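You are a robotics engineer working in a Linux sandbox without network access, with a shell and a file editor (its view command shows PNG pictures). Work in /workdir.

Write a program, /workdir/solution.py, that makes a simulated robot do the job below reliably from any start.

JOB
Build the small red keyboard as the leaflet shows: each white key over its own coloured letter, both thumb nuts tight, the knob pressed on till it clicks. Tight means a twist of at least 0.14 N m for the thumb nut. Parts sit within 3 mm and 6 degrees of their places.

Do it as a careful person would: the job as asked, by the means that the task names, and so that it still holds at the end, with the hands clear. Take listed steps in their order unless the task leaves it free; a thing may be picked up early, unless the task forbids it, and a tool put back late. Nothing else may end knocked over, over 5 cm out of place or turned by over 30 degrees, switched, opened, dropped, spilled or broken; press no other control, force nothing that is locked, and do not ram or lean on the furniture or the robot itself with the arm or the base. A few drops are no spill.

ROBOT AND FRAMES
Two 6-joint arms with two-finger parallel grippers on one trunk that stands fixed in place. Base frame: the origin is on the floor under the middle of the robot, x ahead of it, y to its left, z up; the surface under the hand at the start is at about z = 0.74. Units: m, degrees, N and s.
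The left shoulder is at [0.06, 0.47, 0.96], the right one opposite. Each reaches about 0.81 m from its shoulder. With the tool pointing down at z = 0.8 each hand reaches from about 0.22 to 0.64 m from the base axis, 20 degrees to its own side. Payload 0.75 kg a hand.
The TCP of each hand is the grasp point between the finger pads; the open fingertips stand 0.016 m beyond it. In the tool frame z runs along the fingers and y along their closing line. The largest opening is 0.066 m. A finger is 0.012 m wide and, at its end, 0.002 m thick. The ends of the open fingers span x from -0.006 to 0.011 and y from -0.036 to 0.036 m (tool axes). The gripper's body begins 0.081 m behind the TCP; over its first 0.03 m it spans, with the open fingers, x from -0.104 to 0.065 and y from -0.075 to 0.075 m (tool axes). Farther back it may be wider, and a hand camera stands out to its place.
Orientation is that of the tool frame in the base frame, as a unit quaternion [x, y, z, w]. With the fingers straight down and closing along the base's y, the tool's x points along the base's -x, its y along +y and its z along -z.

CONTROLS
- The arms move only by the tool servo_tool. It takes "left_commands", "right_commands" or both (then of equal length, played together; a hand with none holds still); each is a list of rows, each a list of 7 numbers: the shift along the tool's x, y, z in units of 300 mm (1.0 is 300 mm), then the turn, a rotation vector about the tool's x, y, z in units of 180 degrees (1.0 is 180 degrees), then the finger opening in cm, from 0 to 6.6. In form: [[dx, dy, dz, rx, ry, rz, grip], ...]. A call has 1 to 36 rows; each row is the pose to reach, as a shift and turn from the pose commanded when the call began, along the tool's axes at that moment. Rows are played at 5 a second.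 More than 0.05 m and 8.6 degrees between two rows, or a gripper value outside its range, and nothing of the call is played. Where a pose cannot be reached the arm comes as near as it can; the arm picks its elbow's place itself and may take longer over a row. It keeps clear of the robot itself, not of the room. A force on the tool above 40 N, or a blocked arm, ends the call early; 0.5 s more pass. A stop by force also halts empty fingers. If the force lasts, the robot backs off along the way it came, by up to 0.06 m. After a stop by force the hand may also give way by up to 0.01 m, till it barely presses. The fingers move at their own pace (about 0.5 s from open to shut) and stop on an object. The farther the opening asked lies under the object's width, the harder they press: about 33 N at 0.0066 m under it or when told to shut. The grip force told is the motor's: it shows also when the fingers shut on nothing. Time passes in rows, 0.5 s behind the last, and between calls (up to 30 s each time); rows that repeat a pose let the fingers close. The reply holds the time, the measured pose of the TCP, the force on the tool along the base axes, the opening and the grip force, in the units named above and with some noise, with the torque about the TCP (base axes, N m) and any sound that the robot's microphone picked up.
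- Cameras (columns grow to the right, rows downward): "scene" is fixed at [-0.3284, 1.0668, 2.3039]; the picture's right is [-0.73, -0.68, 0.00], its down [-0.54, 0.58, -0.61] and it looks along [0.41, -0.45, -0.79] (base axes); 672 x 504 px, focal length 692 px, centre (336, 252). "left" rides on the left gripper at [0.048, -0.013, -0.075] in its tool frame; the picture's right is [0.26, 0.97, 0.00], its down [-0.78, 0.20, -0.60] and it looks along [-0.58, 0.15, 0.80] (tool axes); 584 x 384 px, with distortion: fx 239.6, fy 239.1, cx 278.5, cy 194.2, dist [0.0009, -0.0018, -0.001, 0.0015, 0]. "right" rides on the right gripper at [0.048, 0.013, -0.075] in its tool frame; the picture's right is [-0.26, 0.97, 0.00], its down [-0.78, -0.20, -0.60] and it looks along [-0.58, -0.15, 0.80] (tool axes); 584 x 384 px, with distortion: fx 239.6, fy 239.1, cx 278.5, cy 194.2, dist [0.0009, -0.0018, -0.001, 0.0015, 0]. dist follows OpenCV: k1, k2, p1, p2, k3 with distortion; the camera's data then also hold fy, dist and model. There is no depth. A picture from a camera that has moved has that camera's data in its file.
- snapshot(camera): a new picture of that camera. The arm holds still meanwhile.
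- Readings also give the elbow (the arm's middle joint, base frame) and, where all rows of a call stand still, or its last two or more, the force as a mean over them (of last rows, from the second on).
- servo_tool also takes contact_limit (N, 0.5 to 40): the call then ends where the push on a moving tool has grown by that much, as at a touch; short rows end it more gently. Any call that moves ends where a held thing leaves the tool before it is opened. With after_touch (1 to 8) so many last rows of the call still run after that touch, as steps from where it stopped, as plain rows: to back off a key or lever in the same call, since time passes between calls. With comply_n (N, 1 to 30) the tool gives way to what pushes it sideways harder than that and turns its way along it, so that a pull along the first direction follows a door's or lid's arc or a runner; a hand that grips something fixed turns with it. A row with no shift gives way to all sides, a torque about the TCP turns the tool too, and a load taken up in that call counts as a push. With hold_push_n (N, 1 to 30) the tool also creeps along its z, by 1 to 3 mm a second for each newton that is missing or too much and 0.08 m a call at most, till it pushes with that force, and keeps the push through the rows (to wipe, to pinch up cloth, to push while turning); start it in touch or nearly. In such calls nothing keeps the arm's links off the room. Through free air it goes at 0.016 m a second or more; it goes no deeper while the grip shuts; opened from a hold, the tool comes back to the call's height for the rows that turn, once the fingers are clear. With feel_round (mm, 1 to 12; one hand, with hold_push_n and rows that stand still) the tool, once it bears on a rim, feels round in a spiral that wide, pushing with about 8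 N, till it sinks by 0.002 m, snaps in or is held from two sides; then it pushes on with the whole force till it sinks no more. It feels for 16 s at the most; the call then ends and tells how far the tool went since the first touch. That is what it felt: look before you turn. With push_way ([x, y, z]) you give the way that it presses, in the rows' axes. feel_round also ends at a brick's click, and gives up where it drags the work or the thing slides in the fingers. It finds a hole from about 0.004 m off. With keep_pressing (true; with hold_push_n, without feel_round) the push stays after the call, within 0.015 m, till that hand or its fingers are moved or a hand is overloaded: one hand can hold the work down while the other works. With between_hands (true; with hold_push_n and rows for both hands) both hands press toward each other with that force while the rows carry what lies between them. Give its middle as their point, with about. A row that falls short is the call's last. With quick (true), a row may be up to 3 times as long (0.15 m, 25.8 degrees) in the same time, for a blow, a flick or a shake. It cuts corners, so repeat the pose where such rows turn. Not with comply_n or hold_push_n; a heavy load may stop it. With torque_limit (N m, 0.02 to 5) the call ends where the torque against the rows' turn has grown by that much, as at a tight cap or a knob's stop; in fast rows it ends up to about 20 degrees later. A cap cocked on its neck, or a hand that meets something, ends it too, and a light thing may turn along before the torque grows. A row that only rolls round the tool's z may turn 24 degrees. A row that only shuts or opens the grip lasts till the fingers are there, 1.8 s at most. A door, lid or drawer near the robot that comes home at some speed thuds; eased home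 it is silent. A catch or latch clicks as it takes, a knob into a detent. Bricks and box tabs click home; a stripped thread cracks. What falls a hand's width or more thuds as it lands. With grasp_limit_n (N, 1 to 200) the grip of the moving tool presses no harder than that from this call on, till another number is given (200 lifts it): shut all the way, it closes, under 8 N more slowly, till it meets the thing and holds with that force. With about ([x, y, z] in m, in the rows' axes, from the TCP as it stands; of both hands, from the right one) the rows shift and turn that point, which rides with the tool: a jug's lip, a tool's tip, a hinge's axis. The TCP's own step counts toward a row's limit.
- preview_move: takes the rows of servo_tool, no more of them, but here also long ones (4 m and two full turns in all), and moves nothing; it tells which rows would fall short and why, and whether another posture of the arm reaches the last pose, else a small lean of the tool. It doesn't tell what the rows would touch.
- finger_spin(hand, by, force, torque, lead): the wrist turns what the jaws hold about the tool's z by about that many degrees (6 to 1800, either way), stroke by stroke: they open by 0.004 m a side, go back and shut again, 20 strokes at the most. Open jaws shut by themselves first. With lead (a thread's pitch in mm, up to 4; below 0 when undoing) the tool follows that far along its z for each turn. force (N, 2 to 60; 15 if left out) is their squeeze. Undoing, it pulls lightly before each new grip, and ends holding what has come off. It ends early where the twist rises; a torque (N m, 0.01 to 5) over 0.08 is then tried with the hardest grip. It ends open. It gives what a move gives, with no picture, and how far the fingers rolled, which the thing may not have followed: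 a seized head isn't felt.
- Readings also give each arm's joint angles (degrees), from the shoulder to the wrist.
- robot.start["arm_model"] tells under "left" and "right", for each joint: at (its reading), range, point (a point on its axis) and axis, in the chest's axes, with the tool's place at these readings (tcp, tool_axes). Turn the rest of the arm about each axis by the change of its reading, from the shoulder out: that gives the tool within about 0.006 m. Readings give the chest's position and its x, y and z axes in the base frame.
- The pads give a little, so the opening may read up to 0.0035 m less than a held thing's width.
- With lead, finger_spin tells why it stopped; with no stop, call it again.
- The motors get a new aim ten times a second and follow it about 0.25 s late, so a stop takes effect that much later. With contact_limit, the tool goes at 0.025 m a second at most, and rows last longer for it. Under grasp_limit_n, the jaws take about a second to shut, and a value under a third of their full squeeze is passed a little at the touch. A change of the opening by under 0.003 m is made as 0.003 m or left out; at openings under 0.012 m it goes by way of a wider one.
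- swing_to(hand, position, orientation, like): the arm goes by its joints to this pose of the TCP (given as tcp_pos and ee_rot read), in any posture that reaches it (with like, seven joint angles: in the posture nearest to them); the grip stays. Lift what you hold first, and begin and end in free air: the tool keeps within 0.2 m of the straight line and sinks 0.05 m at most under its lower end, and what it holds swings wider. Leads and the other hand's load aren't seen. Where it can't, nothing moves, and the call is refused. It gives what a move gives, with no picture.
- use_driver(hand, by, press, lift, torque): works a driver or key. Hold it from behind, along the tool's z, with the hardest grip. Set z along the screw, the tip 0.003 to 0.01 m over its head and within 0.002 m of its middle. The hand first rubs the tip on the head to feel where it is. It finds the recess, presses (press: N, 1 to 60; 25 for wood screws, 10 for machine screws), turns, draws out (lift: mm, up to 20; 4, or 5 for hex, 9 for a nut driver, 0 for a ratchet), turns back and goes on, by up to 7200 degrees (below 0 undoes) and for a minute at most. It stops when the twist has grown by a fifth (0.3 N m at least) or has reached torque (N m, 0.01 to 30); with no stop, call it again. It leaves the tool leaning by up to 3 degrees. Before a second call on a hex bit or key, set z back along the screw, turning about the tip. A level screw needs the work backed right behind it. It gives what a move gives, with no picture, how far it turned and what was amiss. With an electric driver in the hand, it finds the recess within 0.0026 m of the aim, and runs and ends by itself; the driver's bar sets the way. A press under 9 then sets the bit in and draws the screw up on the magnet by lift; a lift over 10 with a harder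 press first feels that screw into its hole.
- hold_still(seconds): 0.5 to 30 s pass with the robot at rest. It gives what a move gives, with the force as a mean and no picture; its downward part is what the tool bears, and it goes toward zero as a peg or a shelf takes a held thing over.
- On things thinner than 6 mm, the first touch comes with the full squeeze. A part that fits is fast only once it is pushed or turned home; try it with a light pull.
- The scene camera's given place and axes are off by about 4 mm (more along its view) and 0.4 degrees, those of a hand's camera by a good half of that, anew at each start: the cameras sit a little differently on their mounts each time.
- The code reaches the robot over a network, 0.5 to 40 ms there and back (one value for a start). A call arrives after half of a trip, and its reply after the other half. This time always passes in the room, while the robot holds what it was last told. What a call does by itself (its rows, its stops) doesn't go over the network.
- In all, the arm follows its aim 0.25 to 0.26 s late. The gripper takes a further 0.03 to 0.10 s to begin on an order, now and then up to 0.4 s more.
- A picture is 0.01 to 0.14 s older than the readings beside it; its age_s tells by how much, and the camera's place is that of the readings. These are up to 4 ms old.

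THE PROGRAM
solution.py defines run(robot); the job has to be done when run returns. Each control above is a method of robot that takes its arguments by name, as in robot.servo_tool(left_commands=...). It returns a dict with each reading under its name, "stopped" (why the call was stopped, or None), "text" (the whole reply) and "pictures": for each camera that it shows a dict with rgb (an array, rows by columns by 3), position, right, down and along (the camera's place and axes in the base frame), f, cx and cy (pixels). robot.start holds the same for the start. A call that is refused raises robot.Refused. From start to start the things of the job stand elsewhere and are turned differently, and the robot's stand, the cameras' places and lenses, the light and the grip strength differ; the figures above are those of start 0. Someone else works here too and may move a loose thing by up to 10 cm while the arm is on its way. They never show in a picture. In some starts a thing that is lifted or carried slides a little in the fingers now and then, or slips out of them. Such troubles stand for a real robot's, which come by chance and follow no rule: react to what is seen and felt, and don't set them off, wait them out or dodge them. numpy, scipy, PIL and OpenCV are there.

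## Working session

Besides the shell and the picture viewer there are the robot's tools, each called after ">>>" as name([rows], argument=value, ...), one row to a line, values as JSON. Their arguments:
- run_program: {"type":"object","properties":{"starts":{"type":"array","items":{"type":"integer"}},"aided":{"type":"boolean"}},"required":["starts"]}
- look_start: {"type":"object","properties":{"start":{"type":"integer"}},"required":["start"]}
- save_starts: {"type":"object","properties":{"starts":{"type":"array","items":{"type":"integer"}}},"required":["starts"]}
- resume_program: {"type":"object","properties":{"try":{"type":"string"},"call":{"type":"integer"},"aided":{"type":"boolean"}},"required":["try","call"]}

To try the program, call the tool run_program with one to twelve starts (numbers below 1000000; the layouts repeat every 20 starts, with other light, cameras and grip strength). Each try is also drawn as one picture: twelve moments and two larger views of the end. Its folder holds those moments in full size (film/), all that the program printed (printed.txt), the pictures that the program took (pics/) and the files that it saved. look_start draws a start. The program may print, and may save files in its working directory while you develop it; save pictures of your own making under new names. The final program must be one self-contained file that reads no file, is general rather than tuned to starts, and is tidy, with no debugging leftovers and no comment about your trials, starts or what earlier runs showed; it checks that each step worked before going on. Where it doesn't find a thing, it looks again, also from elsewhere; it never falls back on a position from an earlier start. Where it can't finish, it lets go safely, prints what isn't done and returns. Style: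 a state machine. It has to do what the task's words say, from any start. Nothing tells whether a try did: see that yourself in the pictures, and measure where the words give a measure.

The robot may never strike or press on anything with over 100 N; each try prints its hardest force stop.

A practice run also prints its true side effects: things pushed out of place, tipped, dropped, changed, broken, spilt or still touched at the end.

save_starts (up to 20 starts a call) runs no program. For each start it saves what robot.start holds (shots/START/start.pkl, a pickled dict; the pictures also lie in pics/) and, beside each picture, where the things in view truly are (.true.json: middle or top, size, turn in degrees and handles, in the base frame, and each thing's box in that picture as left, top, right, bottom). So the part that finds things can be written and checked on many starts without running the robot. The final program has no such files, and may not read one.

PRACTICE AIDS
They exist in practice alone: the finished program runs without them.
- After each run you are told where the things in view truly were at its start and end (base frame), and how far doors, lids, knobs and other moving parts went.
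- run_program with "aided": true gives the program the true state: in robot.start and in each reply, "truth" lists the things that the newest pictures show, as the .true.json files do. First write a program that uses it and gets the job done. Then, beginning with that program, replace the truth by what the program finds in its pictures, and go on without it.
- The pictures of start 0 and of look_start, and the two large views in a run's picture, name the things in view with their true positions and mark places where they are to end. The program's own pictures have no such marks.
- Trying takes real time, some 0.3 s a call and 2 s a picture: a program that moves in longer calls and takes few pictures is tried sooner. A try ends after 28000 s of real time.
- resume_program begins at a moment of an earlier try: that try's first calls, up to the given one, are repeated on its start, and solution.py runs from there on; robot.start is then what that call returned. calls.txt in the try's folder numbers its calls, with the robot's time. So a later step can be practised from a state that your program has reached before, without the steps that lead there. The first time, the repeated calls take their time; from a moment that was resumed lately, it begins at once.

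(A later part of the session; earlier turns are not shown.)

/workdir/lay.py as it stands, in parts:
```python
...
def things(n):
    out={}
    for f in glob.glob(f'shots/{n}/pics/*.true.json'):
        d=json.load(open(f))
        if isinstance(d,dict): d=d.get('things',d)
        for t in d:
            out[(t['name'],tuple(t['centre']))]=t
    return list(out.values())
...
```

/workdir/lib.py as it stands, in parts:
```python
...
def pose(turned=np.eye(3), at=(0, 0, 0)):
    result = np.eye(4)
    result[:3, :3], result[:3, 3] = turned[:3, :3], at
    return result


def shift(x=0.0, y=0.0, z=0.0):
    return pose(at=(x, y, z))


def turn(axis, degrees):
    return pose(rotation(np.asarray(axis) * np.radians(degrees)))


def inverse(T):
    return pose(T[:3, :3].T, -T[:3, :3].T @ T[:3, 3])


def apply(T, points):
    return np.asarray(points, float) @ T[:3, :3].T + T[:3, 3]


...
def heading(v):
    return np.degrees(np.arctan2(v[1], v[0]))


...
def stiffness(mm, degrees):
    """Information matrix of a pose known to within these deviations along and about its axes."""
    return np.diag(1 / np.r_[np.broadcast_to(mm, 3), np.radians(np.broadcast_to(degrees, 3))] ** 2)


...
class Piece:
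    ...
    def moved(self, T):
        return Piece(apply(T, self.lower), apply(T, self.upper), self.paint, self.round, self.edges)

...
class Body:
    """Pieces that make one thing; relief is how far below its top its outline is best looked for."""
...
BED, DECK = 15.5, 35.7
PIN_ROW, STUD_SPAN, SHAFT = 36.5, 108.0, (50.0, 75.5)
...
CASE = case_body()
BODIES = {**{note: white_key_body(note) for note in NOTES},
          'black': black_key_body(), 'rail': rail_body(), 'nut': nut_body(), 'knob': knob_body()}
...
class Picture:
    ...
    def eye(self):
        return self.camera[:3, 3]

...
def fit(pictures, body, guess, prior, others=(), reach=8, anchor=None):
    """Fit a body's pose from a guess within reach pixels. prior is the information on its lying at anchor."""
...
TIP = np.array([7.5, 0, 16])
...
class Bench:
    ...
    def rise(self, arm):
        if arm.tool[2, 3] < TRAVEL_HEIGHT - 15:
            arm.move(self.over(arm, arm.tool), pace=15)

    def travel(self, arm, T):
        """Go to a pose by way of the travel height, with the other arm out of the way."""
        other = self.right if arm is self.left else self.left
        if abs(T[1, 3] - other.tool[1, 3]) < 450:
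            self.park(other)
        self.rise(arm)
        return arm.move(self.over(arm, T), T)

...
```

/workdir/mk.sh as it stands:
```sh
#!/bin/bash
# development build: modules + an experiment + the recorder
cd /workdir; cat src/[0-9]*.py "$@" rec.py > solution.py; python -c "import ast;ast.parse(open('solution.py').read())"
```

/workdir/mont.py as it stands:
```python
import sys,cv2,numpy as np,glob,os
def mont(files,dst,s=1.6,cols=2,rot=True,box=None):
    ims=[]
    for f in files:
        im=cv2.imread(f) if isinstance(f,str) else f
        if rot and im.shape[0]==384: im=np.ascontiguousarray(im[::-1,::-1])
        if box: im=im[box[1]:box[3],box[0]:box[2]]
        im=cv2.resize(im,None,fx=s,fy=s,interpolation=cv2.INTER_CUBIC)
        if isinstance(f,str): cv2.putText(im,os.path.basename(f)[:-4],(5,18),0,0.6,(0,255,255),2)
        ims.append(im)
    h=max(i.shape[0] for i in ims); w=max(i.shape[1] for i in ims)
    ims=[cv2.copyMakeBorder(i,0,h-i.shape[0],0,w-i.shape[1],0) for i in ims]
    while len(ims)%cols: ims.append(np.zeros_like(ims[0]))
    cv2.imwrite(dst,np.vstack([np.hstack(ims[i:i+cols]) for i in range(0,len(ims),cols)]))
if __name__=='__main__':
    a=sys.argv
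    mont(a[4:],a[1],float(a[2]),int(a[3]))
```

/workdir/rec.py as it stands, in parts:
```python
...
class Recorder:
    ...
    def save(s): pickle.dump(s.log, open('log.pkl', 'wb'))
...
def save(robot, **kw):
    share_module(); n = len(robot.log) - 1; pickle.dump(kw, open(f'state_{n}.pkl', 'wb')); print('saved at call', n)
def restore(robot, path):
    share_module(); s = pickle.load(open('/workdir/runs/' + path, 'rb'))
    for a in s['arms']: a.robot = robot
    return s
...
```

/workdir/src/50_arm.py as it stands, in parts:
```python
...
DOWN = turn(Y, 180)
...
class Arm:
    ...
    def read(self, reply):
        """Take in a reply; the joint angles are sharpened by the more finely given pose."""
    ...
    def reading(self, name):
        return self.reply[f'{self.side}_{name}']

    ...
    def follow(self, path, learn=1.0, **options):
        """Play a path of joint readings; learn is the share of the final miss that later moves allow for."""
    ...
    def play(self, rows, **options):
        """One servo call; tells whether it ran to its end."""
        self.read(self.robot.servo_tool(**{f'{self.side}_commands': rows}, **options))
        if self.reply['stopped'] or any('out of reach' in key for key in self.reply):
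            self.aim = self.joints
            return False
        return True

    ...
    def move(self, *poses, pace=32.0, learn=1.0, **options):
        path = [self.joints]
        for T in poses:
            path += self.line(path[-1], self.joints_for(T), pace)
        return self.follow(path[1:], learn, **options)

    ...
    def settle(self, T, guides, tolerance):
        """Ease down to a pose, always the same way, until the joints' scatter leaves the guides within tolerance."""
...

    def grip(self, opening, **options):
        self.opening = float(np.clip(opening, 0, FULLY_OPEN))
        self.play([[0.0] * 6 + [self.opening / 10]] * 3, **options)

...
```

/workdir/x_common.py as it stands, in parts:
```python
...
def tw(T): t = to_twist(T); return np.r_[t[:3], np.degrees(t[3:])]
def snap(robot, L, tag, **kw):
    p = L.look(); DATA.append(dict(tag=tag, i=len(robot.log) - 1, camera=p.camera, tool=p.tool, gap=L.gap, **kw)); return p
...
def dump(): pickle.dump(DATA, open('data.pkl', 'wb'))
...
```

```bash
cd /workdir; cat src/55_calibration.py src/60_bench.py; cat rec.py x_common.py x_nut2.py
```

```text
def calibrate(arms, sightings, case):
    """Fit the arms' joint offsets, their cameras' seats and the case's pose to sightings of the case.

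    A sighting is (arm, picture, the case's pose seen from the camera, the information on that).
    Gives the case's pose and each sighting's misfit, in standard deviations.
    """
    floor = np.linalg.inv(stiffness(0.15, 0.12))
    roots = [np.linalg.cholesky(np.linalg.inv(np.linalg.inv(sighting[3]) + floor)).T for sighting in sightings]
    case = shift(*case[:2, 3], TABLE) @ turn(Z, heading(case[:3, 0]))
    usual = np.r_[np.radians([1.5, 0.7, 1.0, 3, 3, 4]), [2.0] * 3, np.radians([0.25] * 3)]
    usual = np.r_[np.tile(usual, len(arms)), 50, 50, 0.5, np.radians([0.03, 0.03, 10])]

    def take(x):
        for arm, own in zip(arms, x[:-6].reshape(-1, 12)):
            arm.offsets, arm.mount = own[:6], arm.told_mount @ from_twist(own[6:])
        return case @ from_twist(x[-6:])

    def misfits(x):
        place = take(x)
        rows = [root @ to_twist(inverse(arm.placed(picture).camera @ seen) @ place)
                for (arm, picture, seen, _), root in zip(sightings, roots)]
        return np.r_[np.ravel(rows), x / usual]

    solved = least_squares(misfits, 0 * usual, x_scale=usual, loss='soft_l1', f_scale=3)
    sizes = np.linalg.norm(misfits(solved.x)[:-len(usual)].reshape(-1, 6), axis=1)
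    return take(solved.x), sizes


# ---------------------------------------------------------------------------
# The bench: what is known to lie where, and how the hands get about over it.
# ---------------------------------------------------------------------------

TRAVEL_HEIGHT = 855.0
TIP = np.array([7.5, 0, 16])
PALM = np.array(rectangle(-104, 65, -75, 75, -81) + rectangle(-104, 65, -75, 75, -140) + rectangle(25, 65, -35, 35, -60), float)


class Thing:
    def __init__(self, kind, T):
        self.kind, self.body, self.pose, self.fitted = kind, BODIES[kind], T, False

    @property
    def middle(self):
        return apply(self.pose, self.body.centre)


class Bench:
    def __init__(self, robot):
        self.robot = robot
        self.left, self.right = self.arms = Arm(robot, 'left'), Arm(robot, 'right')
        self.case = shift(420, self.left.tool[1, 3], TABLE) @ turn(Z, -90)
        self.things, self.boards = [], []

    def scene(self, without=None):
        return [(thing.body, thing.pose) for thing in self.things if thing is not without] + [(CASE, self.case)]

    def overreach(self, T):
        """How far the palm gets into the room behind the kit, where the leaflet leans."""
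        points = apply(T, PALM)
        return max(0.0, (points[:, 0] - self.case[0, 3] - 120 - 0.3 * (points[:, 2] - TABLE)).max())

    def park(self, arm):
        side = np.sign(arm.chain.shoulder[1])
        if side * arm.tool[1, 3] < 380:
            self.rise(arm)
            arm.move(shift(340, 430 * side, 950) @ DOWN)

    def over(self, arm, T):
        """The pose at travel height over another, drawn in as far as the arm's reach asks."""
        T = shift(z=max(0.0, TRAVEL_HEIGHT - T[2, 3])) @ T
        return shift(*unit(T[:3, 3] - arm.chain.shoulder) * min(0.0, 1.2 * (arm.chain.spare_reach(T) - 6))) @ T

    def rise(self, arm):
        if arm.tool[2, 3] < TRAVEL_HEIGHT - 15:
            arm.move(self.over(arm, arm.tool), pace=15)

    def travel(self, arm, T):
        """Go to a pose by way of the travel height, with the other arm out of the way."""
        other = self.right if arm is self.left else self.left
        if abs(T[1, 3] - other.tool[1, 3]) < 450:
            self.park(other)
        self.rise(arm)
        return arm.move(self.over(arm, T), T)

    def view(self, arm, target, yaw=0.0, tilt=0.0, distance=180.0):
        """The viewpoint on a target that is nearest to the wished one and safe to reach; or None."""
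        changes = product(range(-180, 180, 20), range(-50, 31, 10), (1, 1.25, 1.5))
        for more_yaw, more_tilt, farther in sorted(changes, key=lambda c: abs(c[0]) / 30 + abs(c[1]) / 10 + 6 * c[2]):
            T = arm.viewpoint(target, yaw + more_yaw, tilt + more_tilt, distance * farther)
            if T[2, 3] > 835 and -50 < tilt + more_tilt < 35 and not self.overreach(T) and arm.posture(T) is not None:
                return T
        return None

    def look_at(self, arm, target, *wish):
        """A list of the picture of a target, empty if the arm cannot get one."""
        T = self.view(arm, target, *wish)
        if T is None:
            return []
        self.travel(arm, T)
        return [arm.look()]

    def measure_arms(self):
        """Find the case and calibrate both arms on it."""
        wishes = [(self.left, (0, -20), 0, 5, 260), (self.left, (0, -20), 30, 15, 230), (self.left, (-20, 0), 65, 20, 200),
                  (self.left, (0, -20), 0, 30, 190), (self.left, (0, -20), -20, -20, 190), (self.left, (20, 0), -80, -10, 200),
                  (self.left, (0, 0), -60, 30, 190), (self.left, (-50, -40), 0, 0, 160), (self.left, (50, -40), 0, 0, 160),
                  (self.right, (40, -20), 60, -20, 340), (self.right, (40, -20), 100, -20, 320),
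                  (self.right, (70, -30), 70, -40, 260), (self.right, (70, -30), 20, -10, 340)]
        sightings = []
        for arm, point, *wish in wishes:
            for picture in self.look_at(arm, apply(self.case, (*point, 25)), *wish):
                search = (60, range(-9, 10, 3)) if sightings else (300, range(-40, 41, 4))
                found = find_case(picture, self.case, *search)
                if found:
                    sightings.append((arm, picture, inverse(picture.camera) @ found.pose, found.information))
                    self.case, misfits = calibrate(self.arms, sightings, self.case if sightings[1:] else found.pose)
                    if misfits[-1] > 8:
                        sightings.pop()
                        self.case, misfits = calibrate(self.arms, sightings, self.case)
                log('cal', arm.side, found and '%.2f %d' % (found.score, found.extent), found and misfits.max().round(1), len(sightings))
        log([np.degrees(a.offsets) for a in self.arms], self.case[:3, 3], heading(self.case[:3, 0]))
        seen_by = [sighting[0] for sighting in sightings]
        if seen_by.count(self.left) < 5 or self.right not in seen_by:
            raise Trouble('the case was not seen often enough')


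import pickle, time, traceback
np.set_printoptions(precision=2, suppress=True, linewidth=170)
class Recorder:
    def __init__(s, robot):
        s.robot, s.start, s.Refused, s.log = robot, robot.start, robot.Refused, [('start', {}, robot.start)]
    def __getattr__(s, name):
        def call(**kw):
            r = getattr(s.robot, name)(**kw); s.log.append((name, kw, r)); return r
        return call
    def save(s): pickle.dump(s.log, open('log.pkl', 'wb'))
    def __reduce__(s): return (str, ('robot',))
def run(robot):
    rec = Recorder(robot); t = time.time(); c = time.process_time()
    try: main(rec)
    except BaseException: print(traceback.format_exc()[-1500:])
    finally: rec.save(); print('calls', len(rec.log) - 1, 'real %.0f cpu %.0f' % (time.time() - t, time.process_time() - c))
import sys, types
def share_module():
    mod = types.ModuleType(__name__); mod.__dict__.update(globals()); sys.modules[__name__] = mod
def save(robot, **kw):
    share_module(); n = len(robot.log) - 1; pickle.dump(kw, open(f'state_{n}.pkl', 'wb')); print('saved at call', n)
def restore(robot, path):
    share_module(); s = pickle.load(open('/workdir/runs/' + path, 'rb'))
    for a in s['arms']: a.robot = robot
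    return s
def log(*a): print(*a)
DATA = []
def tw(T): t = to_twist(T); return np.r_[t[:3], np.degrees(t[3:])]
def snap(robot, L, tag, **kw):
    p = L.look(); DATA.append(dict(tag=tag, i=len(robot.log) - 1, camera=p.camera, tool=p.tool, gap=L.gap, **kw)); return p
def note(**kw): DATA[-1].update(kw)
def dump(): pickle.dump(DATA, open('data.pkl', 'wb'))
def grasp_at(point, yaw): return shift(*point) @ turn(Z, yaw) @ DOWN @ shift(*-TIP)
def main(robot):
    B = restore(robot, '015_start10/state_63.pkl')['B']; B.robot = robot; L, R = B.arms; L.read(robot.start); case = B.case
    try:
        th, seat, top, depth = B.things[2], shift(-108, PIN_ROW, DECK + 14), 59, 4
        body = th.body; g = shift(0, 0, depth + 16) @ DOWN; T = pose(at=th.pose[:3, 3]) @ turn(Z, -60)
        L.opening = 40; B.travel(L, shift(z=35) @ T @ g); L.settle(shift(z=14) @ T @ g, [TIP], .8); L.move(T @ g, pace=4, learn=0); L.grip(0); held = inverse(L.tool) @ T; held[1, 3] = 0
        B.rise(L); p = snap(robot, L, 'held', kind=th.kind)
        f = fit([p], body, p.tool @ held, stiffness([2, 2, .05], 1), [], 8); held = inverse(p.tool) @ f.pose
        goal = lambda h, yaw=90 + 115: case @ shift(*seat[:2, 3], h) @ turn(Z, yaw) @ inverse(held)
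        B.travel(L, goal(top + 25)); guides = apply(held, [(0, 0, 0)]); L.settle(goal(top + 3), guides, .4)
        def where(tag): print(tag, tw(inverse(case @ seat) @ L.tool @ held)[:3], 'j5 %.1f lag %.2f' % (np.degrees(L.joints[5]), np.degrees(L.joints[5] - L.aim[5])), L.reading('ft_force'), L.reading('wrist_torque')[2], L.reading('grip_force'), (L.reply['stopped'] or '')[:50], L.reply.get('heard', ''))
        L.move(goal(top - 4.5), pace=1, learn=0); where('on')
        def see(tag):
            p = snap(robot, L, tag); f = fit([p], body, case @ seat @ shift(z=3), stiffness([.1, .1, 4], [.3, .3, .1]), B.scene()[:1], 6); print('      nut z %.1f' % tw(inverse(case @ seat) @ f.pose)[2], '%.2f' % f.score)
        def roll(by, step, **kw):
            n = int(np.ceil(abs(by) / step))
            rows = [[0, 0, 0, 0, 0, float(by * (k + 1) / n / 180), L.opening / 10] for k in range(n)]
            aim = L.aim.copy(); aim[5] -= np.radians(by); L.aim = aim
            return L.play(rows + rows[-1:], **kw)
        for k in range(8):
            L.grip(0, grasp_limit_n=12)
            ok = roll(150, 20, torque_limit=0.14) and roll(150, 20, torque_limit=0.14); where('turned')
            if not ok: break
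            L.grip(31); roll(-150, 23); roll(-150, 23)
            if k == 0: L.settle(goal(DECK + 14 + 3), guides, .6)
            where('back'); see('back')
        L.grip(31); see('seated'); save(robot, arms=B.arms, B=B, held=held, seat=seat)
    finally: dump()
```

```bash
cd /workdir; cat runs/018_start10/printed.txt | tail -40; cat dev.py; cat t_show.py; ls runs; cat x_nut1.py; cat lay.py
```

```text
on [1.98 1.97 9.93] j5 125.1 lag -0.09 [-0.2, -1.7, 9.8] 0.0 22.8  
turned [-0.18  1.29  5.3 ] j5 -174.9 lag -0.11 [-4.2, -0.3, 1.7] 0.06 11.4  
back [ 0.32 -0.49  3.48] j5 125.4 lag 0.24 [0.8, -1.5, 2.6] 0.05 0.0  
      nut z 5.4 0.54
turned [-0.3  -0.74  2.2 ] j5 -174.7 lag 0.15 [-1.4, -0.3, 0.8] 0.07 11.2  
back [-0.6  -2.69  0.82] j5 125.1 lag -0.09 [-3.3, 0.4, 2.3] -0.02 0.0  
      nut z 4.8 0.55
turned [-0.67 -2.74  0.04] j5 -174.5 lag 0.33 [-1.2, -0.7, 1.8] 0.07 10.3  
back [-0.9  -2.47 -0.13] j5 124.9 lag -0.27 [-0.6, -0.2, 0.0] -0.05 0.2  
      nut z 6.8 0.57
turned [-0.97 -3.84 -0.3 ] j5 -173.9 lag 0.93 [1.3, -0.6, 2.1] 0.13 11.0  
back [-1.15 -3.76 -0.58] j5 125.0 lag -0.18 [-3.4, 1.7, 1.0] -0.07 0.1  
      nut z 6.8 0.24
turned [-0.97 -2.72 -0.97] j5 -174.8 lag 0.04 [-0.1, 0.1, -0.3] 0.08 11.0  
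back [-0.93 -3.25 -0.88] j5 124.7 lag -0.48 [0.6, 0.0, -0.1] -0.09 0.0  
      nut z 7.0 0.28
turned [-0.93 -2.98 -1.06] j5 -174.4 lag 0.43 [-1.9, -0.3, 0.7] 0.1 11.1  
back [-1.07 -3.46 -1.04] j5 124.8 lag -0.39 [-2.3, -0.1, -0.1] -0.13 0.0  
      nut z 7.5 0.24
turned [-1.09 -3.46 -1.34] j5 -174.3 lag 0.54 [-0.3, -1.1, 0.6] 0.12 10.6  
back [-1.49 -3.03 -1.32] j5 125.0 lag -0.18 [0.1, 0.8, 0.2] -0.03 0.2  
      nut z 6.5 0.29
turned [-5.18  2.74  0.37] j5 -167.9 lag 0.00 [-1.7, -0.4, 0.2] 0.06 18.6 stopped in row 8 (left hand): the held thing left  
      nut z 2.2 0.47
saved at call 70
calls 70 real 102 cpu 1
import glob,pickle,sys,time,json
_src=''.join(open(f).read() for f in sorted(glob.glob('/workdir/src/[0-9]*.py')))
open('/workdir/lib.py','w').write(_src)
from lib import *
np.set_printoptions(precision=2, suppress=True, linewidth=170)
from mont import mont
def read_camera(p): return pose(Rotation.from_matrix(np.array([p['right'],p['down'],p['along']]).T).as_matrix(),np.array(p['position'])*1000)
def read_tool(r,side): return pose(Rotation.from_quat(r[side+'_ee_rot']).as_matrix(),np.array(r[side+'_tcp_pos'])*1000)
def mm(T): T=T.copy(); T[:3,3]*=1000; return T
def tw(T): t=to_twist(T); return np.r_[t[:3],np.degrees(t[3:])]
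def draw(pic,things,others=(),s=2,gamma=0.75,box=None,label=None):
    im=cv2.resize(((np.clip(pic.rgb[...,::-1],0,255)/255)**gamma*255).astype('u1'),None,fx=s,fy=s,interpolation=cv2.INTER_CUBIC)
    for i,(b,T) in enumerate(things):
        e=Edges(pic,b,T,list(things[:i])+list(things[i+1:])+list(others),3)
        if not len(e.points): continue
        m,sure=e.misses(T,0.8)
        for p,su in zip(e.pixels,sure):
            cv2.circle(im,tuple(int(round(x*16)) for x in (p+.5)*s-.5),int(8*s**.5),(0,255,0) if su>0.5 else (0,0,255),-1,cv2.LINE_AA,4)
    if pic.size[1]==384: im=np.ascontiguousarray(im[::-1,::-1])
    if box: im=np.ascontiguousarray(im[int(box[1]*s):int(box[3]*s),int(box[0]*s):int(box[2]*s)])
    if label is not None: cv2.putText(im,str(label),(5,20),0,0.6,(0,255,255),2)
    return im
def sheet(ims,name='v/a.png',cols=2): mont(ims,'/workdir/'+name,1,cols,rot=False)
def param_fit(make,par,items,iters=8,sig=2.0,verbose=True):
    """items: dicts with pics, T, prior, others, key. make(par,key)->Body. Joint fit of par and poses."""
    par=dict(par); names=list(par); p0=np.array([par[n] for n in names]); keys={it['key'] for it in items}
    for k in range(iters):
        B={key:make(par,key) for key in keys}; dB={}
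        for key in keys:
            d=[]
            for n in names:
                b=make({**par,n:par[n]+1e-4},key)
                d.append((b.points-B[key].points)/1e-4 if b.points.shape==B[key].points.shape else 0*B[key].points)
            dB[key]=np.array(d)
        H=np.eye(len(names))/sig**2; g=-(np.array([par[n] for n in names])-p0)/sig**2; sp=max(0.8,2.0*0.7**k); back=[]; sc=[]
        for it in items:
            it.setdefault('anchor',it['T']); A=np.zeros((6+len(names),)*2); b=np.zeros(6+len(names)); fo=ex=1e-9
            for pic in it['pics']:
                e=Edges(pic,B[it['key']],it['T'],it.get('others',()),np.ceil(2*sp+1))
                if not len(e.points): continue
                m,su=e.misses(it['T'],sp); J=e.jacobian(it['T']); J=np.c_[J,np.einsum('nj,pnj->np',J[:,:3],dB[it['key']][:,e.index])]
                w=e.weight*su/0.7**2; A+=J.T@(J*w[:,None]); b+=J.T@(w*m); fo+=e.weight@su; ex+=e.weight.sum()
            A[:6,:6]+=it['prior']; b[:6]-=it['prior']@to_twist(inverse(it['anchor'])@it['T']); Ai=np.linalg.inv(A[:6,:6])
            H+=A[6:,6:]-A[6:,:6]@Ai@A[:6,6:]; g+=b[6:]-A[6:,:6]@Ai@b[:6]; back.append((Ai,A[:6,6:],b[:6])); it['score']=fo/ex
        d=np.linalg.solve(H,g)*1.3
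        for n,x in zip(names,d): par[n]+=x
        for it,(Ai,A,b) in zip(items,back): it['T']=it['T']@from_twist(Ai@(b-A@d))
    sd=np.sqrt(np.diag(np.linalg.inv(H)))
    if verbose: print(' '.join('%s=%.2f(%.2f)'%(n,par[n],s) for n,s in zip(names,sd))); print('scores',np.array([it['score'] for it in items]))
    return par
def finger_blocks(gap,m=2.5):
    out=[]
    for sg in (1,-1):
        y=lambda a,b:sorted((sg*(gap/2+a),sg*(gap/2+b)))
        out.append(Piece(rectangle(-17-m,25+m,*y(2,27+m),-58),rectangle(3-m,12+m,*y(-m,2+m),16+m),'finger',edges=None))
        out.append(Piece(rectangle(-17-m,34,*y(3.5,27+m),-58),rectangle(0,31,*y(1.5,27+m),-38),'finger',edges=None))
        out.append(Piece(rectangle(-20,25,*y(4,27+m),-90),rectangle(-17-m,25,*y(4,27+m),-58),'finger',edges=None))
    return Body(out)
import os
class Rb: pass
def load(run):
    log=pickle.load(open(f'/workdir/runs/{run}/log.pkl','rb')); f=f'/workdir/runs/{run}/data.pkl'
    return log,(pickle.load(open(f,'rb')) if os.path.exists(f) else None)
def picture_of(log,d):
    data=list(log[d['i']][2]['pictures'].values())[0]
    p=Picture(data,d['camera'],[(finger_body(d['gap'],2.0),d['tool'])]); p.tool=d['tool']; return p
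sys.modules['<run_path>']=sys.modules['lib']
from dev import *
log,D=load(sys.argv[1]); ims=[]
for d in D:
    if len(sys.argv)>2 and d['tag'] not in sys.argv[2:]: continue
    p=picture_of(log,d); ims.append(draw(p,[],s=2,box=(200,130,400,330),label=d['tag']))
sheet(ims[-12:],cols=4)
002_start0
003_start0
005_start8
006_start10
006_start13
006_start16
006_start9
007_start10
007_start16
008_start10
009_start10
010_start10
011_start10
011_start3
012_start3
013_start3
014_start10
015_start10
016_start10
017_start10
018_start10
def main(robot):
    B = Bench(robot); L, R = B.arms; B.measure_arms(); case = B.case; B.park(R)
    tr = {tuple(t['centre']): t for name, kw, r in robot.log for t in r.get('truth') or []}.values()
    c = [t for t in tr if 'case' in t['name']][0]; C = shift(c['centre'][0] * 1000, c['centre'][1] * 1000, 740) @ turn(Z, c['yaw']); G = case @ inverse(C)
    t = [t for t in tr if 'rail' in t['name']][0]; T = G @ shift(t['centre'][0] * 1000, t['centre'][1] * 1000, 746) @ turn(Z, (t['yaw'] + 180) % 180 - 180)
    try:
        kind = 'rail'; body = BODIES[kind]; g, width, seat, holes, touch, rel = grasp_at((-23, 0, 5), 180), 22, shift(0, PIN_ROW, DECK), [(-108, 0, 0), (108, 0, 0)], 23.5, 1
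        L.move(L.viewpoint(apply(T, body.centre), heading(T[:3, 1]) - 90, 0, 170))
        p = snap(robot, L, 'see', kind=kind); f = fit([p], body, T, stiffness([4, 4, .7], [.5, .5, 2]), [], 8); T = f.pose; note(T=T, score=f.score)
        L.opening = width + 16; n = len(robot.log)
        L.move(shift(z=35) @ T @ g); L.settle(shift(z=12) @ T @ g, [TIP], 1.2); L.move(T @ g, pace=4, learn=0); e = tw(inverse(T @ g) @ L.tool); L.grip(0); print(len(robot.log) - n, e)
        L.move(shift(z=860 - L.tool[2, 3]) @ L.tool, pace=15); held = inverse(g)
        goal = lambda h: case @ shift(z=h) @ seat @ inverse(held)
        L.move(goal(touch + 50), goal(touch + 22), pace=22); p = snap(robot, L, 'hover', kind=kind)
        f = fit([p], body, p.tool @ held, stiffness(1.5, 1), [(CASE, case)], 4); held = inverse(p.tool) @ f.pose
        fc = fit([p], CASE, case, stiffness([1.5, 1.5, .3], [.05, .05, .4]), [(body, f.pose)], 4); note(T=f.pose, score=f.score, case=fc.pose, placed=[]); print(tw(g @ held), tw(inverse(case) @ fc.pose))
        n = len(robot.log); guides = apply(held, holes); L.settle(goal(touch + 4), guides, .6); print(len(robot.log) - n, L.off(goal(0), guides))
        L.move(goal(touch - 4), pace=2, learn=0); print(L.off(goal(0), guides)); L.move(goal(1), pace=4, learn=0)
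        L.grip(width + 8); L.move(shift(z=50) @ L.tool, pace=12); L.opening = 66
        B.things.append(Thing('rail', case @ seat))
        for tag, at in (('knob', (326, 115, 746)), ('nut', (304, 54, 746))):
            P = []
            for yaw, tilt, d in ((0, 0, 170), (-120, -10, 150), (-60, -60, 150)):
                V = L.viewpoint(apply(G, at), yaw, tilt, d)
                if L.posture(V) is None or V[2, 3] < 790: continue
                L.move(shift(z=40) @ V, V); P.append(snap(robot, L, tag))
            cue = (lambda c: np.log(c[..., 2] + 12)) if tag == 'knob' else (lambda c: tone(c)[..., 2])
            m = matches(P, BODIES[tag], cue, [shift(*apply(G, at))], 30, 1.0); f = fit(P, BODIES[tag], m[0][1], stiffness([3, 3, .3], [.3, .3, .1]), reach=5)
            print(tag, f.pose[:3, 3], f.score); B.things.append(Thing(tag, f.pose)); B.rise(L)
        L.move(shift(330, 150, 880) @ DOWN)
        B.robot = robot; save(robot, arms=B.arms, B=B)
    finally: dump()
import pickle,json,glob,numpy as np,cv2
def things(n):
    out={}
    for f in glob.glob(f'shots/{n}/pics/*.true.json'):
        d=json.load(open(f))
        if isinstance(d,dict): d=d.get('things',d)
        for t in d:
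            out[(t['name'],tuple(t['centre']))]=t
    return list(out.values())
if __name__=='__main__':
    print(json.dumps(things(0)[:2]))
    ims=[]
    for n in range(20):
        im=np.full((240,560,3),40,np.uint8)
        P=lambda x,y:(int((820-y)*0.46),int((660-x)*0.46))
        for t in things(n):
            c=np.array(t['centre'])*1000; s=np.array(t['size'])*1000; a=np.radians(t['yaw']); R=np.array([[np.cos(a),-np.sin(a)],[np.sin(a),np.cos(a)]])
            pts=np.array([P(*(c[:2]+R@(np.array(k)*s[:2]/2))) for k in [(-1,-1),(1,-1),(1,1),(-1,1)]])
            col=(0,0,200) if 'case' in t['name'] else (255,255,255) if s[1]>100 and 'key' in t['name'] and 'rail' not in t['name'] else (0,200,255) if 'nut' in t['name'] else (255,0,255) if 'knob' in t['name'] else (40,100,160) if 'rail' in t['name'] else (255,150,0)
            cv2.polylines(im,[pts],True,col,1,cv2.LINE_AA)
            if 'piano' in t['name']: cv2.circle(im,P(*(c[:2]+R@[0,-s[1]*.38])),2,col,-1)
        for sg in (1,-1): cv2.circle(im,P(60,470*sg),int(597*.46),(0,120,0),1)
        cv2.putText(im,str(n),(5,20),0,.7,(0,255,255),2); cv2.rectangle(im,(0,0),(559,239),(90,90,90),1)
        ims.append(im)
    ims.append(np.zeros_like(ims[0]))
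    cv2.imwrite('v/a.png',np.vstack([np.hstack(ims[i:i+3]) for i in range(0,21,3)]))
```

```bash
cd /workdir; python t_show.py 018_start10 | tail -3; ls runs/018_start10 runs/018_start10/film
```

```text
runs/018_start10:
calls.txt
data.pkl
film
film.png
log.pkl
pics
printed.txt
solution.py
state_70.pkl

runs/018_start10/film:
00_142s.png
01_151s.png
02_162s.png
03_172s.png
04_183s.png
05_196s.png
06_222s.png
07_235s.png
08_248s.png
09_262s.png
10_276s.png
11_278s.png
```

View /workdir/v/a.png

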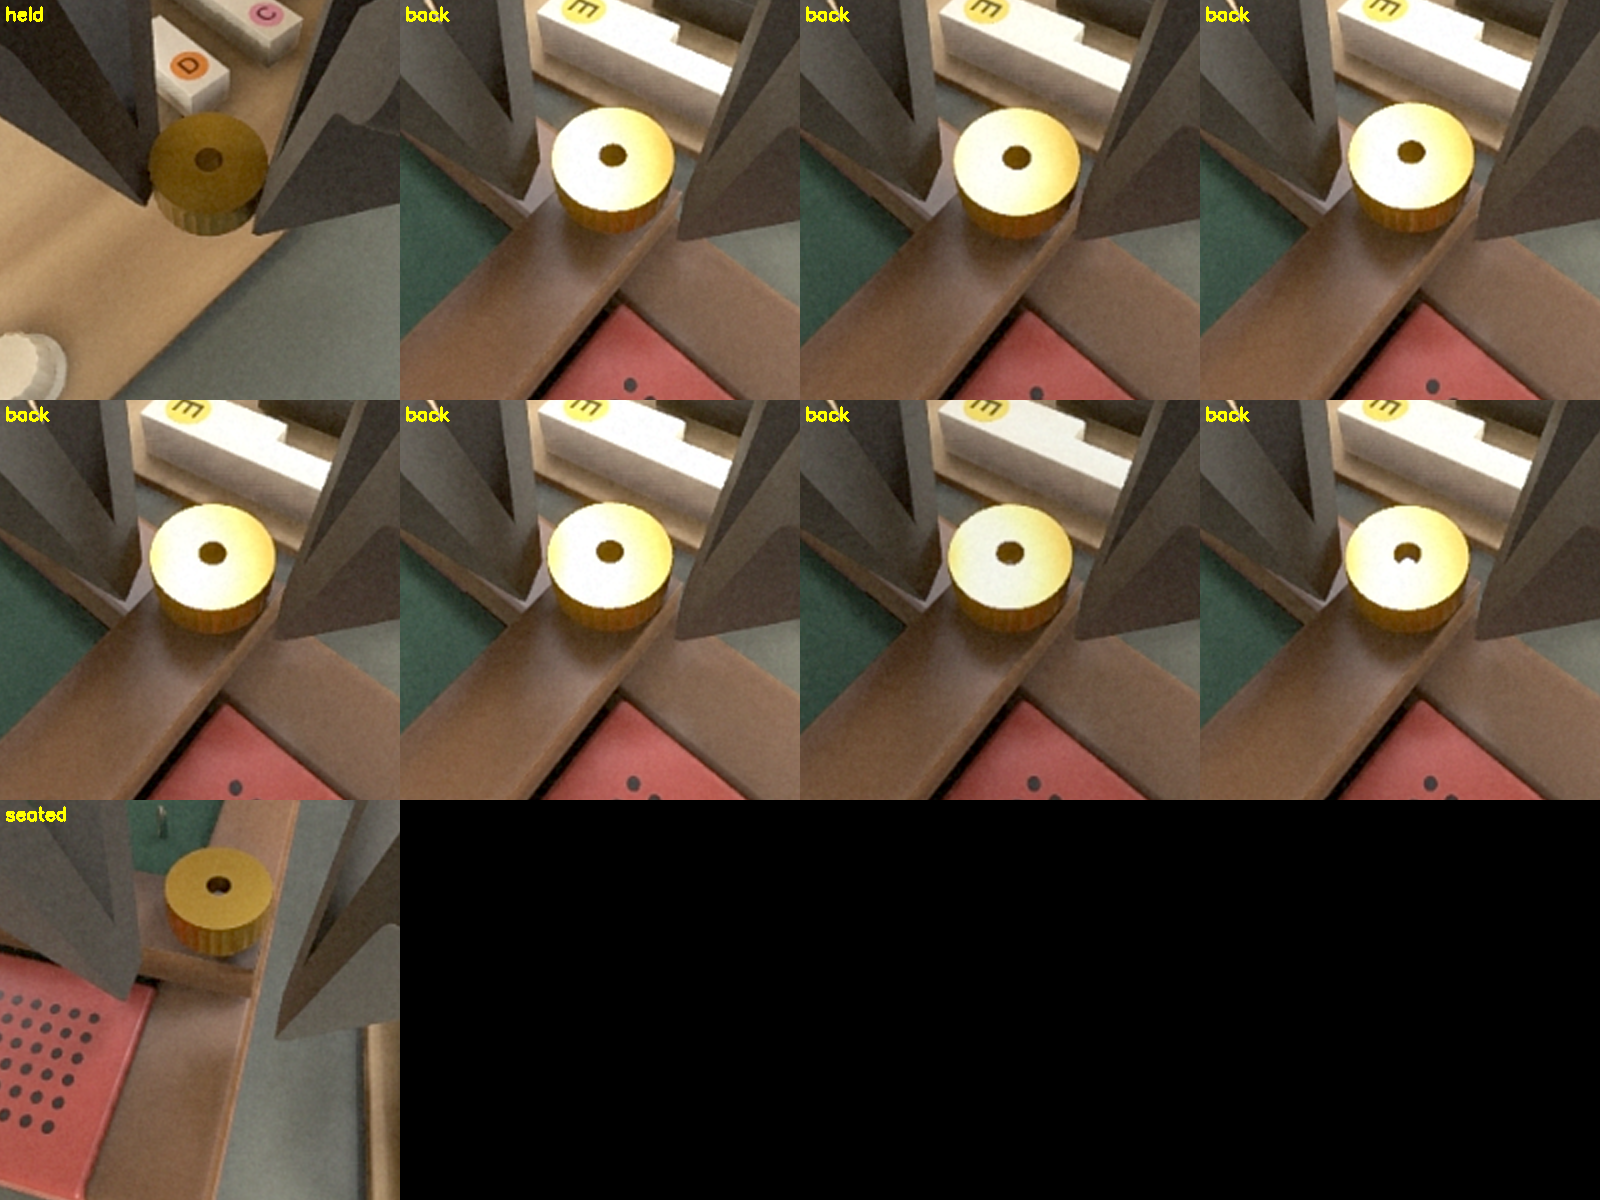

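View /workdir/runs/018_start10/film.png

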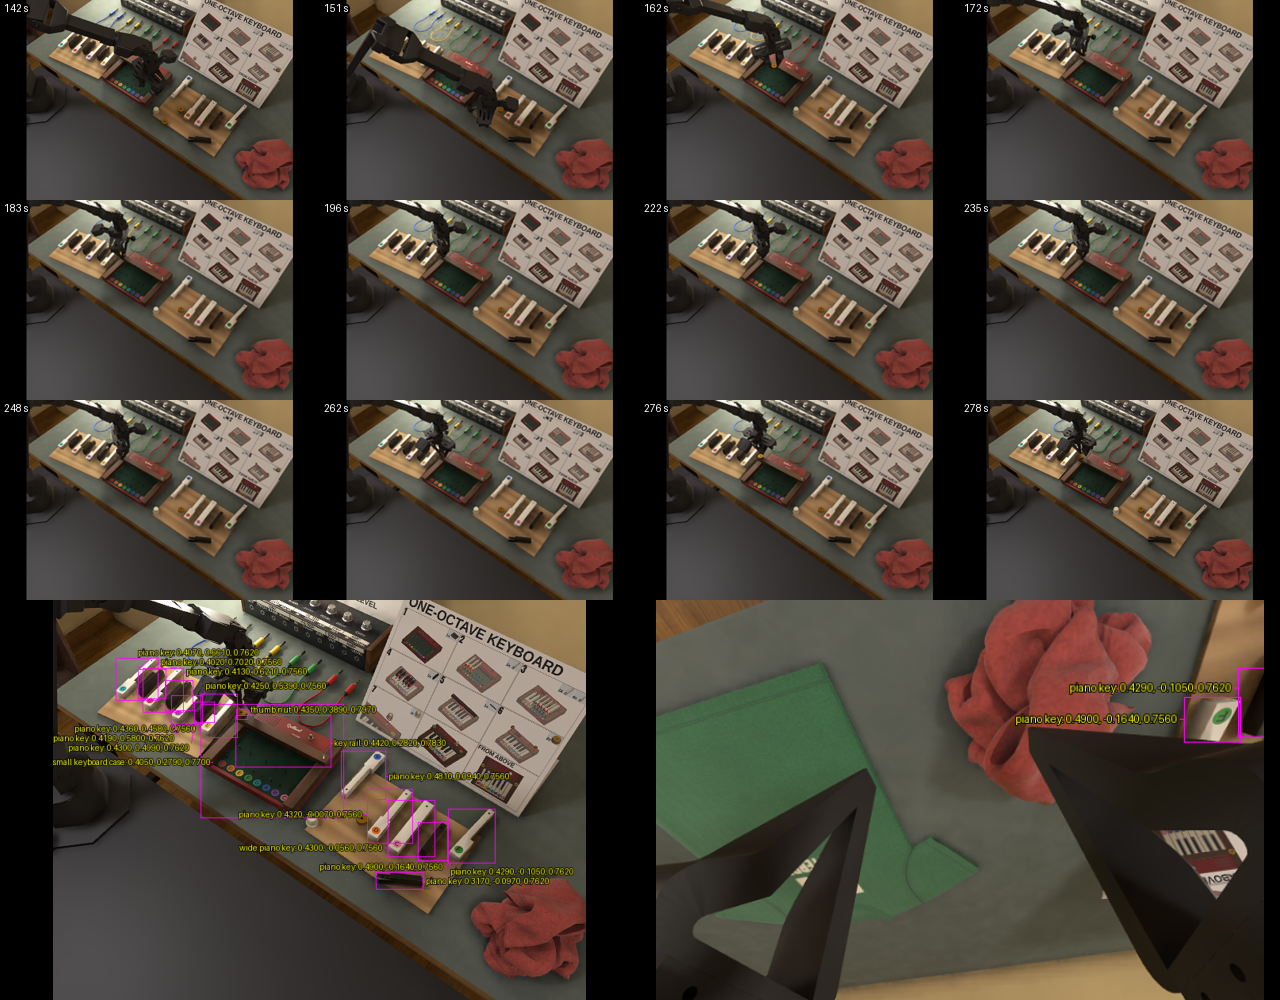

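```bash
cd /workdir; python - <<'E'
import re
s=open('src/50_arm.py').read()
s=s.replace('''    def grip(self, opening, **options):''','''    def relax(self):
        """Aim at where the joints are, so that they do not creep on when the arm is shaken."""
        return self.follow([self.joints], learn=0)

    def roll(self, degrees, step, **options):
        """Turn the last joint alone, clockwise seen from above; tells whether it went all the way."""
        for part in np.array_split(np.arange(int(abs(degrees) / step) + 1), int(abs(degrees) / step / 35) + 1):
            turns = degrees * np.arange(1, len(part) + 1) / (int(abs(degrees) / step) + 1)
            for chunk in np.array_split(turns, int(abs(turns[-1]) / 170) + 1):
                pass
        return True

    def grip(self, opening, **options):''')
s=s[:s.index('    def roll(')]+'''    def roll(self, degrees, step, **options):
        """Turn the last joint alone, clockwise seen from above; tells whether it went all the way."""
        calls = int(abs(degrees) / min(170, 34 * step)) + 1
        turns = np.linspace(0, degrees / calls, int(abs(degrees) / calls / step) + 2)[1:]
        rows = [[0.0] * 5 + [float(angle / 180), self.opening / 10] for angle in turns]
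        for _ in range(calls):
            self.aim = self.aim - np.radians(turns[-1]) * np.eye(6)[5]
            if not self.play(rows + rows[-1:], **options):
                return False
        return True

'''+s[s.index('    def grip(self'):]
open('src/50_arm.py','w').write(s)
E
cat > x_nut3.py <<'E'
def main(robot):
    B = restore(robot, '015_start10/state_63.pkl')['B']; B.robot = robot; L, R = B.arms; L.read(robot.start)
    try:
        th, seat, top, depth = B.things[2], shift(-108, PIN_ROW, DECK + 14), 59, 4
        RAIL = shift(0, PIN_ROW, DECK); BUILT = Body(CASE.pieces + [p.moved(RAIL) for p in BODIES['rail'].pieces[:1]])
        body = th.body; g = shift(0, 0, depth + 16) @ DOWN; T = pose(at=th.pose[:3, 3]) @ turn(Z, -60)
        L.opening = 40; B.travel(L, shift(z=35) @ T @ g); L.settle(shift(z=14) @ T @ g, [TIP], .8); L.move(T @ g, pace=4, learn=0); L.grip(0); held = inverse(L.tool) @ T; held[1, 3] = 0
        B.rise(L)
        goal = lambda h, yaw=90 + 115: B.case @ shift(*seat[:2, 3], h) @ turn(Z, yaw) @ inverse(held)
        def where(tag): print(tag, tw(inverse(B.case @ seat) @ L.tool @ held)[:3], 'j5 %.1f lag %.2f' % (np.degrees(L.joints[5]), np.degrees(L.joints[5] - L.aim[5])), L.reading('ft_force'), L.reading('wrist_torque')[2], L.reading('grip_force'), (L.reply['stopped'] or '')[:90], L.reply.get('heard', ''))
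        def recase(p, others):
            f = fit([p], BUILT, B.case, stiffness([3, 3, .3], [.05, .05, 1.5]), others, 8); print('      case', tw(inverse(B.case) @ f.pose), '%.2f %d' % (f.score, f.extent), end=' '); B.case = shift(*f.pose[:2, 3], 740) @ turn(Z, heading(f.pose[:3, 0]))
        B.travel(L, goal(top + 25)); p = snap(robot, L, 'held', kind=th.kind)
        f = fit([p], body, p.tool @ held, stiffness([2, 2, .05], 1), [], 8); print(tw(inverse(held) @ inverse(p.tool) @ f.pose)); held = inverse(p.tool) @ f.pose; recase(p, [(body, f.pose)])
        guides = apply(held, [(0, 0, 0)]); L.settle(goal(top + 3), guides, .4)
        L.move(goal(top - 4.5), pace=1, learn=0); where('on')
        held = pose(held, (0, 0, held[2, 3])); guides = apply(held, [(0, 0, 0)])
        def see(tag, z):
            p = snap(robot, L, tag); recase(p, [(body, B.case @ seat @ shift(z=z))]); f = fit([p], body, B.case @ seat @ shift(z=z), stiffness([.1, .1, 4], [.3, .3, .1]), [(BUILT, B.case)], 6); print('nut z %.1f' % tw(inverse(B.case @ seat) @ f.pose)[2], '%.2f' % f.score)
        for k in range(10):
            L.grip(0, grasp_limit_n=12)
            ok = L.roll(300, 8, torque_limit=0.08); where('turned')
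            L.relax(); L.grip(33); L.roll(np.degrees(L.joints[5]) - 125, 23); where('back'); z = max(0, 5.5 - .8 * k); see('back', z)
            L.settle(goal(DECK + 14 + max(z - 2, 1)), guides, .6); L.relax(); where('set')
            if not ok: break
        save(robot, arms=B.arms, B=B, held=held, seat=seat)
        for k in range(2):
            L.grip(0, grasp_limit_n=200); where('gripped')
            for i in range(12):
                ok = L.roll(10, 1, torque_limit=0.2); where('   tight')
                if not ok: break
            L.relax(); L.grip(33); where('open'); L.roll(np.degrees(L.joints[5]) - 125, 23); see('tight', 0); L.settle(goal(DECK + 15), guides, .6); L.relax()
    finally: dump()
E
./mk.sh x_common.py x_nut3.py
```

```text
(no output)
```

>>> resume_program(try="015_start10", call=63, aided=true)

```text
start 10: the program ran to its end; ended at 434 s after 126 calls; force stops 0; side effects: none; picture: runs/019_start10/film.png
truly, at the start (base frame, m): small keyboard case middle [0.413, 0.28, 0.77], turned -90.0 degrees; piano key middle [0.413, 0.621, 0.756], turned -82.0 degrees; piano key middle [0.432, -0.007, 0.756], turned -92.0 degrees; piano key middle [0.436, 0.458, 0.756], turned -82.0 degrees; piano key middle [0.49, -0.164, 0.756], turned -98.0 degrees; piano key middle [0.402, 0.702, 0.756], turned -82.0 degrees; piano key middle [0.481, 0.094, 0.756], turned 88.0 degrees; piano key middle [0.425, 0.539, 0.756], turned -82.0 degrees; wide piano key middle [0.43, -0.056, 0.756], turned -92.0 degrees; piano key middle [0.407, 0.661, 0.762], turned -82.0 degrees; piano key middle [0.419, 0.58, 0.762], turned -82.0 degrees; piano key middle [0.43, 0.499, 0.762], turned -82.0 degrees; piano key middle [0.317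, -0.097, 0.762], turned 29.0 degrees; piano key middle [0.429, -0.105, 0.762], turned -92.0 degrees; key rail middle [0.309, 0.564, 0.753], turned -82.0 degrees; thumb nut middle [0.304, 0.054, 0.752], turned -98.0 degrees
truly, at the end (base frame, m): small keyboard case middle [0.405, 0.284, 0.77], turned -86.0 degrees; piano key middle [0.413, 0.621, 0.756], turned -82.0 degrees; piano key middle [0.432, -0.007, 0.756], turned -92.0 degrees; piano key middle [0.436, 0.458, 0.756], turned -82.0 degrees; piano key middle [0.49, -0.164, 0.756], turned -98.0 degrees; piano key middle [0.402, 0.702, 0.756], turned -82.0 degrees; piano key middle [0.481, 0.094, 0.756], turned 88.0 degrees; piano key middle [0.425, 0.539, 0.756], turned -82.0 degrees; wide piano key middle [0.43, -0.056, 0.756], turned -92.0 degrees; piano key middle [0.407, 0.661, 0.762], turned -82.0 degrees; piano key middle [0.419, 0.58, 0.762], turned -82.0 degrees; piano key middle [0.43, 0.499, 0.762], turned -82.0 degrees; piano key middle [0.317, -0.097, 0.762], turned 29.0 degrees; piano key middle [0.429, -0.105, 0.762], turned -92.0 degrees; key rail middle [0.443, 0.287, 0.783], turned -86.0 degrees; thumb nut middle [0.435, 0.394, 0.797], turned 53.0 degrees
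ed [ 0.95 -2.02  0.25] j5 -171.1 lag -0.00 [-1.3, -0.6, 2.9] 0.11 11.3  
back [ 1.66 -2.13  0.33] j5 124.4 lag -0.52 [0.0, 0.5, 0.0] -0.01 0.1  
      case [-0.52 -0.35  1.   -0.14 -0.05  0.5 ] 0.53 335 nut z 0.5 0.38
set [ 0.   -0.77  0.74] j5 129.0 lag -0.13 [-2.0, -0.5, -0.3] 0.04 0.0  
turned [ 0.41 -4.19  0.23] j5 -171.0 lag -0.08 [-3.9, 0.1, 1.1] 0.04 11.4  
back [ 1.39 -3.61  0.55] j5 124.8 lag -0.26 [3.0, -0.3, -0.2] -0.02 0.1  
      case [-0.92 -1.59  1.23 -0.15 -0.04  0.5 ] 0.52 334 nut z 0.1 0.30
set [0.02 0.98 0.82] j5 129.4 lag -0.02 [2.1, 0.3, -0.8] 0.01 0.0  
turned [0.69 1.19 0.97] j5 48.7 lag 0.00 [0.6, 0.7, -0.2] -0.14 11.4 stopped in row 11 (left hand): the torque grew by the amount asked; the commanded pose is  
back [0.88 1.58 0.97] j5 125.1 lag 0.41 [1.7, -0.3, -0.4] -0.03 0.1  
      case [-0.26 -0.08  1.17 -0.16 -0.04  0.06] 0.53 341 nut z -1.8 0.30
set [-0.11 -0.14  0.27] j5 130.1 lag -0.00 [1.8, 0.0, 0.7] 0.02 0.0  
saved at call 97
gripped [ 0.18 -0.62  0.37] j5 130.0 lag -0.13 [-1.8, -0.3, 0.0] 0.06 23.0  
   tight [-0.23 -0.54  0.34] j5 120.8 lag 0.69 [-2.6, 0.1, 0.1] 0.2 23.2  
   tight [-0.81 -0.22  0.27] j5 110.7 lag 0.60 [4.0, -1.7, 0.8] 0.21 23.0  
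   tight [-1.03  0.12  0.53] j5 100.7 lag 0.61 [-3.3, -0.1, -0.2] 0.21 22.8  
   tight [-1.08  0.84  0.67] j5 90.9 lag 0.81 [-2.3, 0.6, -0.5] 0.24 22.9  
   tight [-1.12  1.54  0.96] j5 80.6 lag 0.55 [-2.2, 0.2, -0.6] 0.22 23.2  
   tight [-0.69  1.82  0.96] j5 70.5 lag 0.37 [0.3, 0.6, -0.8] 0.21 23.3  
   tight [-0.33  2.02  0.8 ] j5 60.9 lag 0.81 [2.5, -0.8, -0.2] 0.28 22.9  
   tight [0.15 2.27 1.19] j5 50.6 lag 0.50 [3.0, -1.0, -0.7] 0.28 23.2  
   tight [0.8  2.15 1.17] j5 40.5 lag 0.39 [1.5, -0.7, -0.1] 0.13 23.4  
   tight [1.33 1.89 1.11] j5 30.5 lag 0.39 [2.0, -1.9, 0.1] 0.29 22.5  
   tight [1.77 1.31 1.2 ] j5 20.4 lag 0.29 [-0.1, -0.7, -1.1] 0.25 23.2  
   tight [1.97 1.1  1.17] j5 10.3 lag 0.19 [0.7, -1.3, 0.0] 0.16 22.9  
open [1.67 1.51 1.13] j5 10.3 lag 0.04 [1.8, -0.5, -0.3] -0.02 0.2  
      case [ 0.16  0.24  1.05 -0.16 -0.05  0.2 ] 0.53 345 nut z -2.2 0.29
gripped [ 1.1  -0.25  1.25] j5 129.9 lag -0.20 [1.2, 0.6, -0.1] -0.03 22.7  
   tight [1.92 0.02 1.1 ] j5 121.5 lag 0.00 [-1.1, 0.2, 0.4] -0.06 22.8 stopped in row 12 (left hand): the torque grew by the amount asked; the commanded pose is  
open [1.84 0.44 1.1 ] j5 122.0 lag 0.51 [2.5, -0.4, -0.5] -0.03 0.0  
      case [-0.05 -0.47  1.28 -0.08 -0.03 -0.24] 0.53 334 nut z -1.6 0.31
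calls 126 real 247 cpu 2
```

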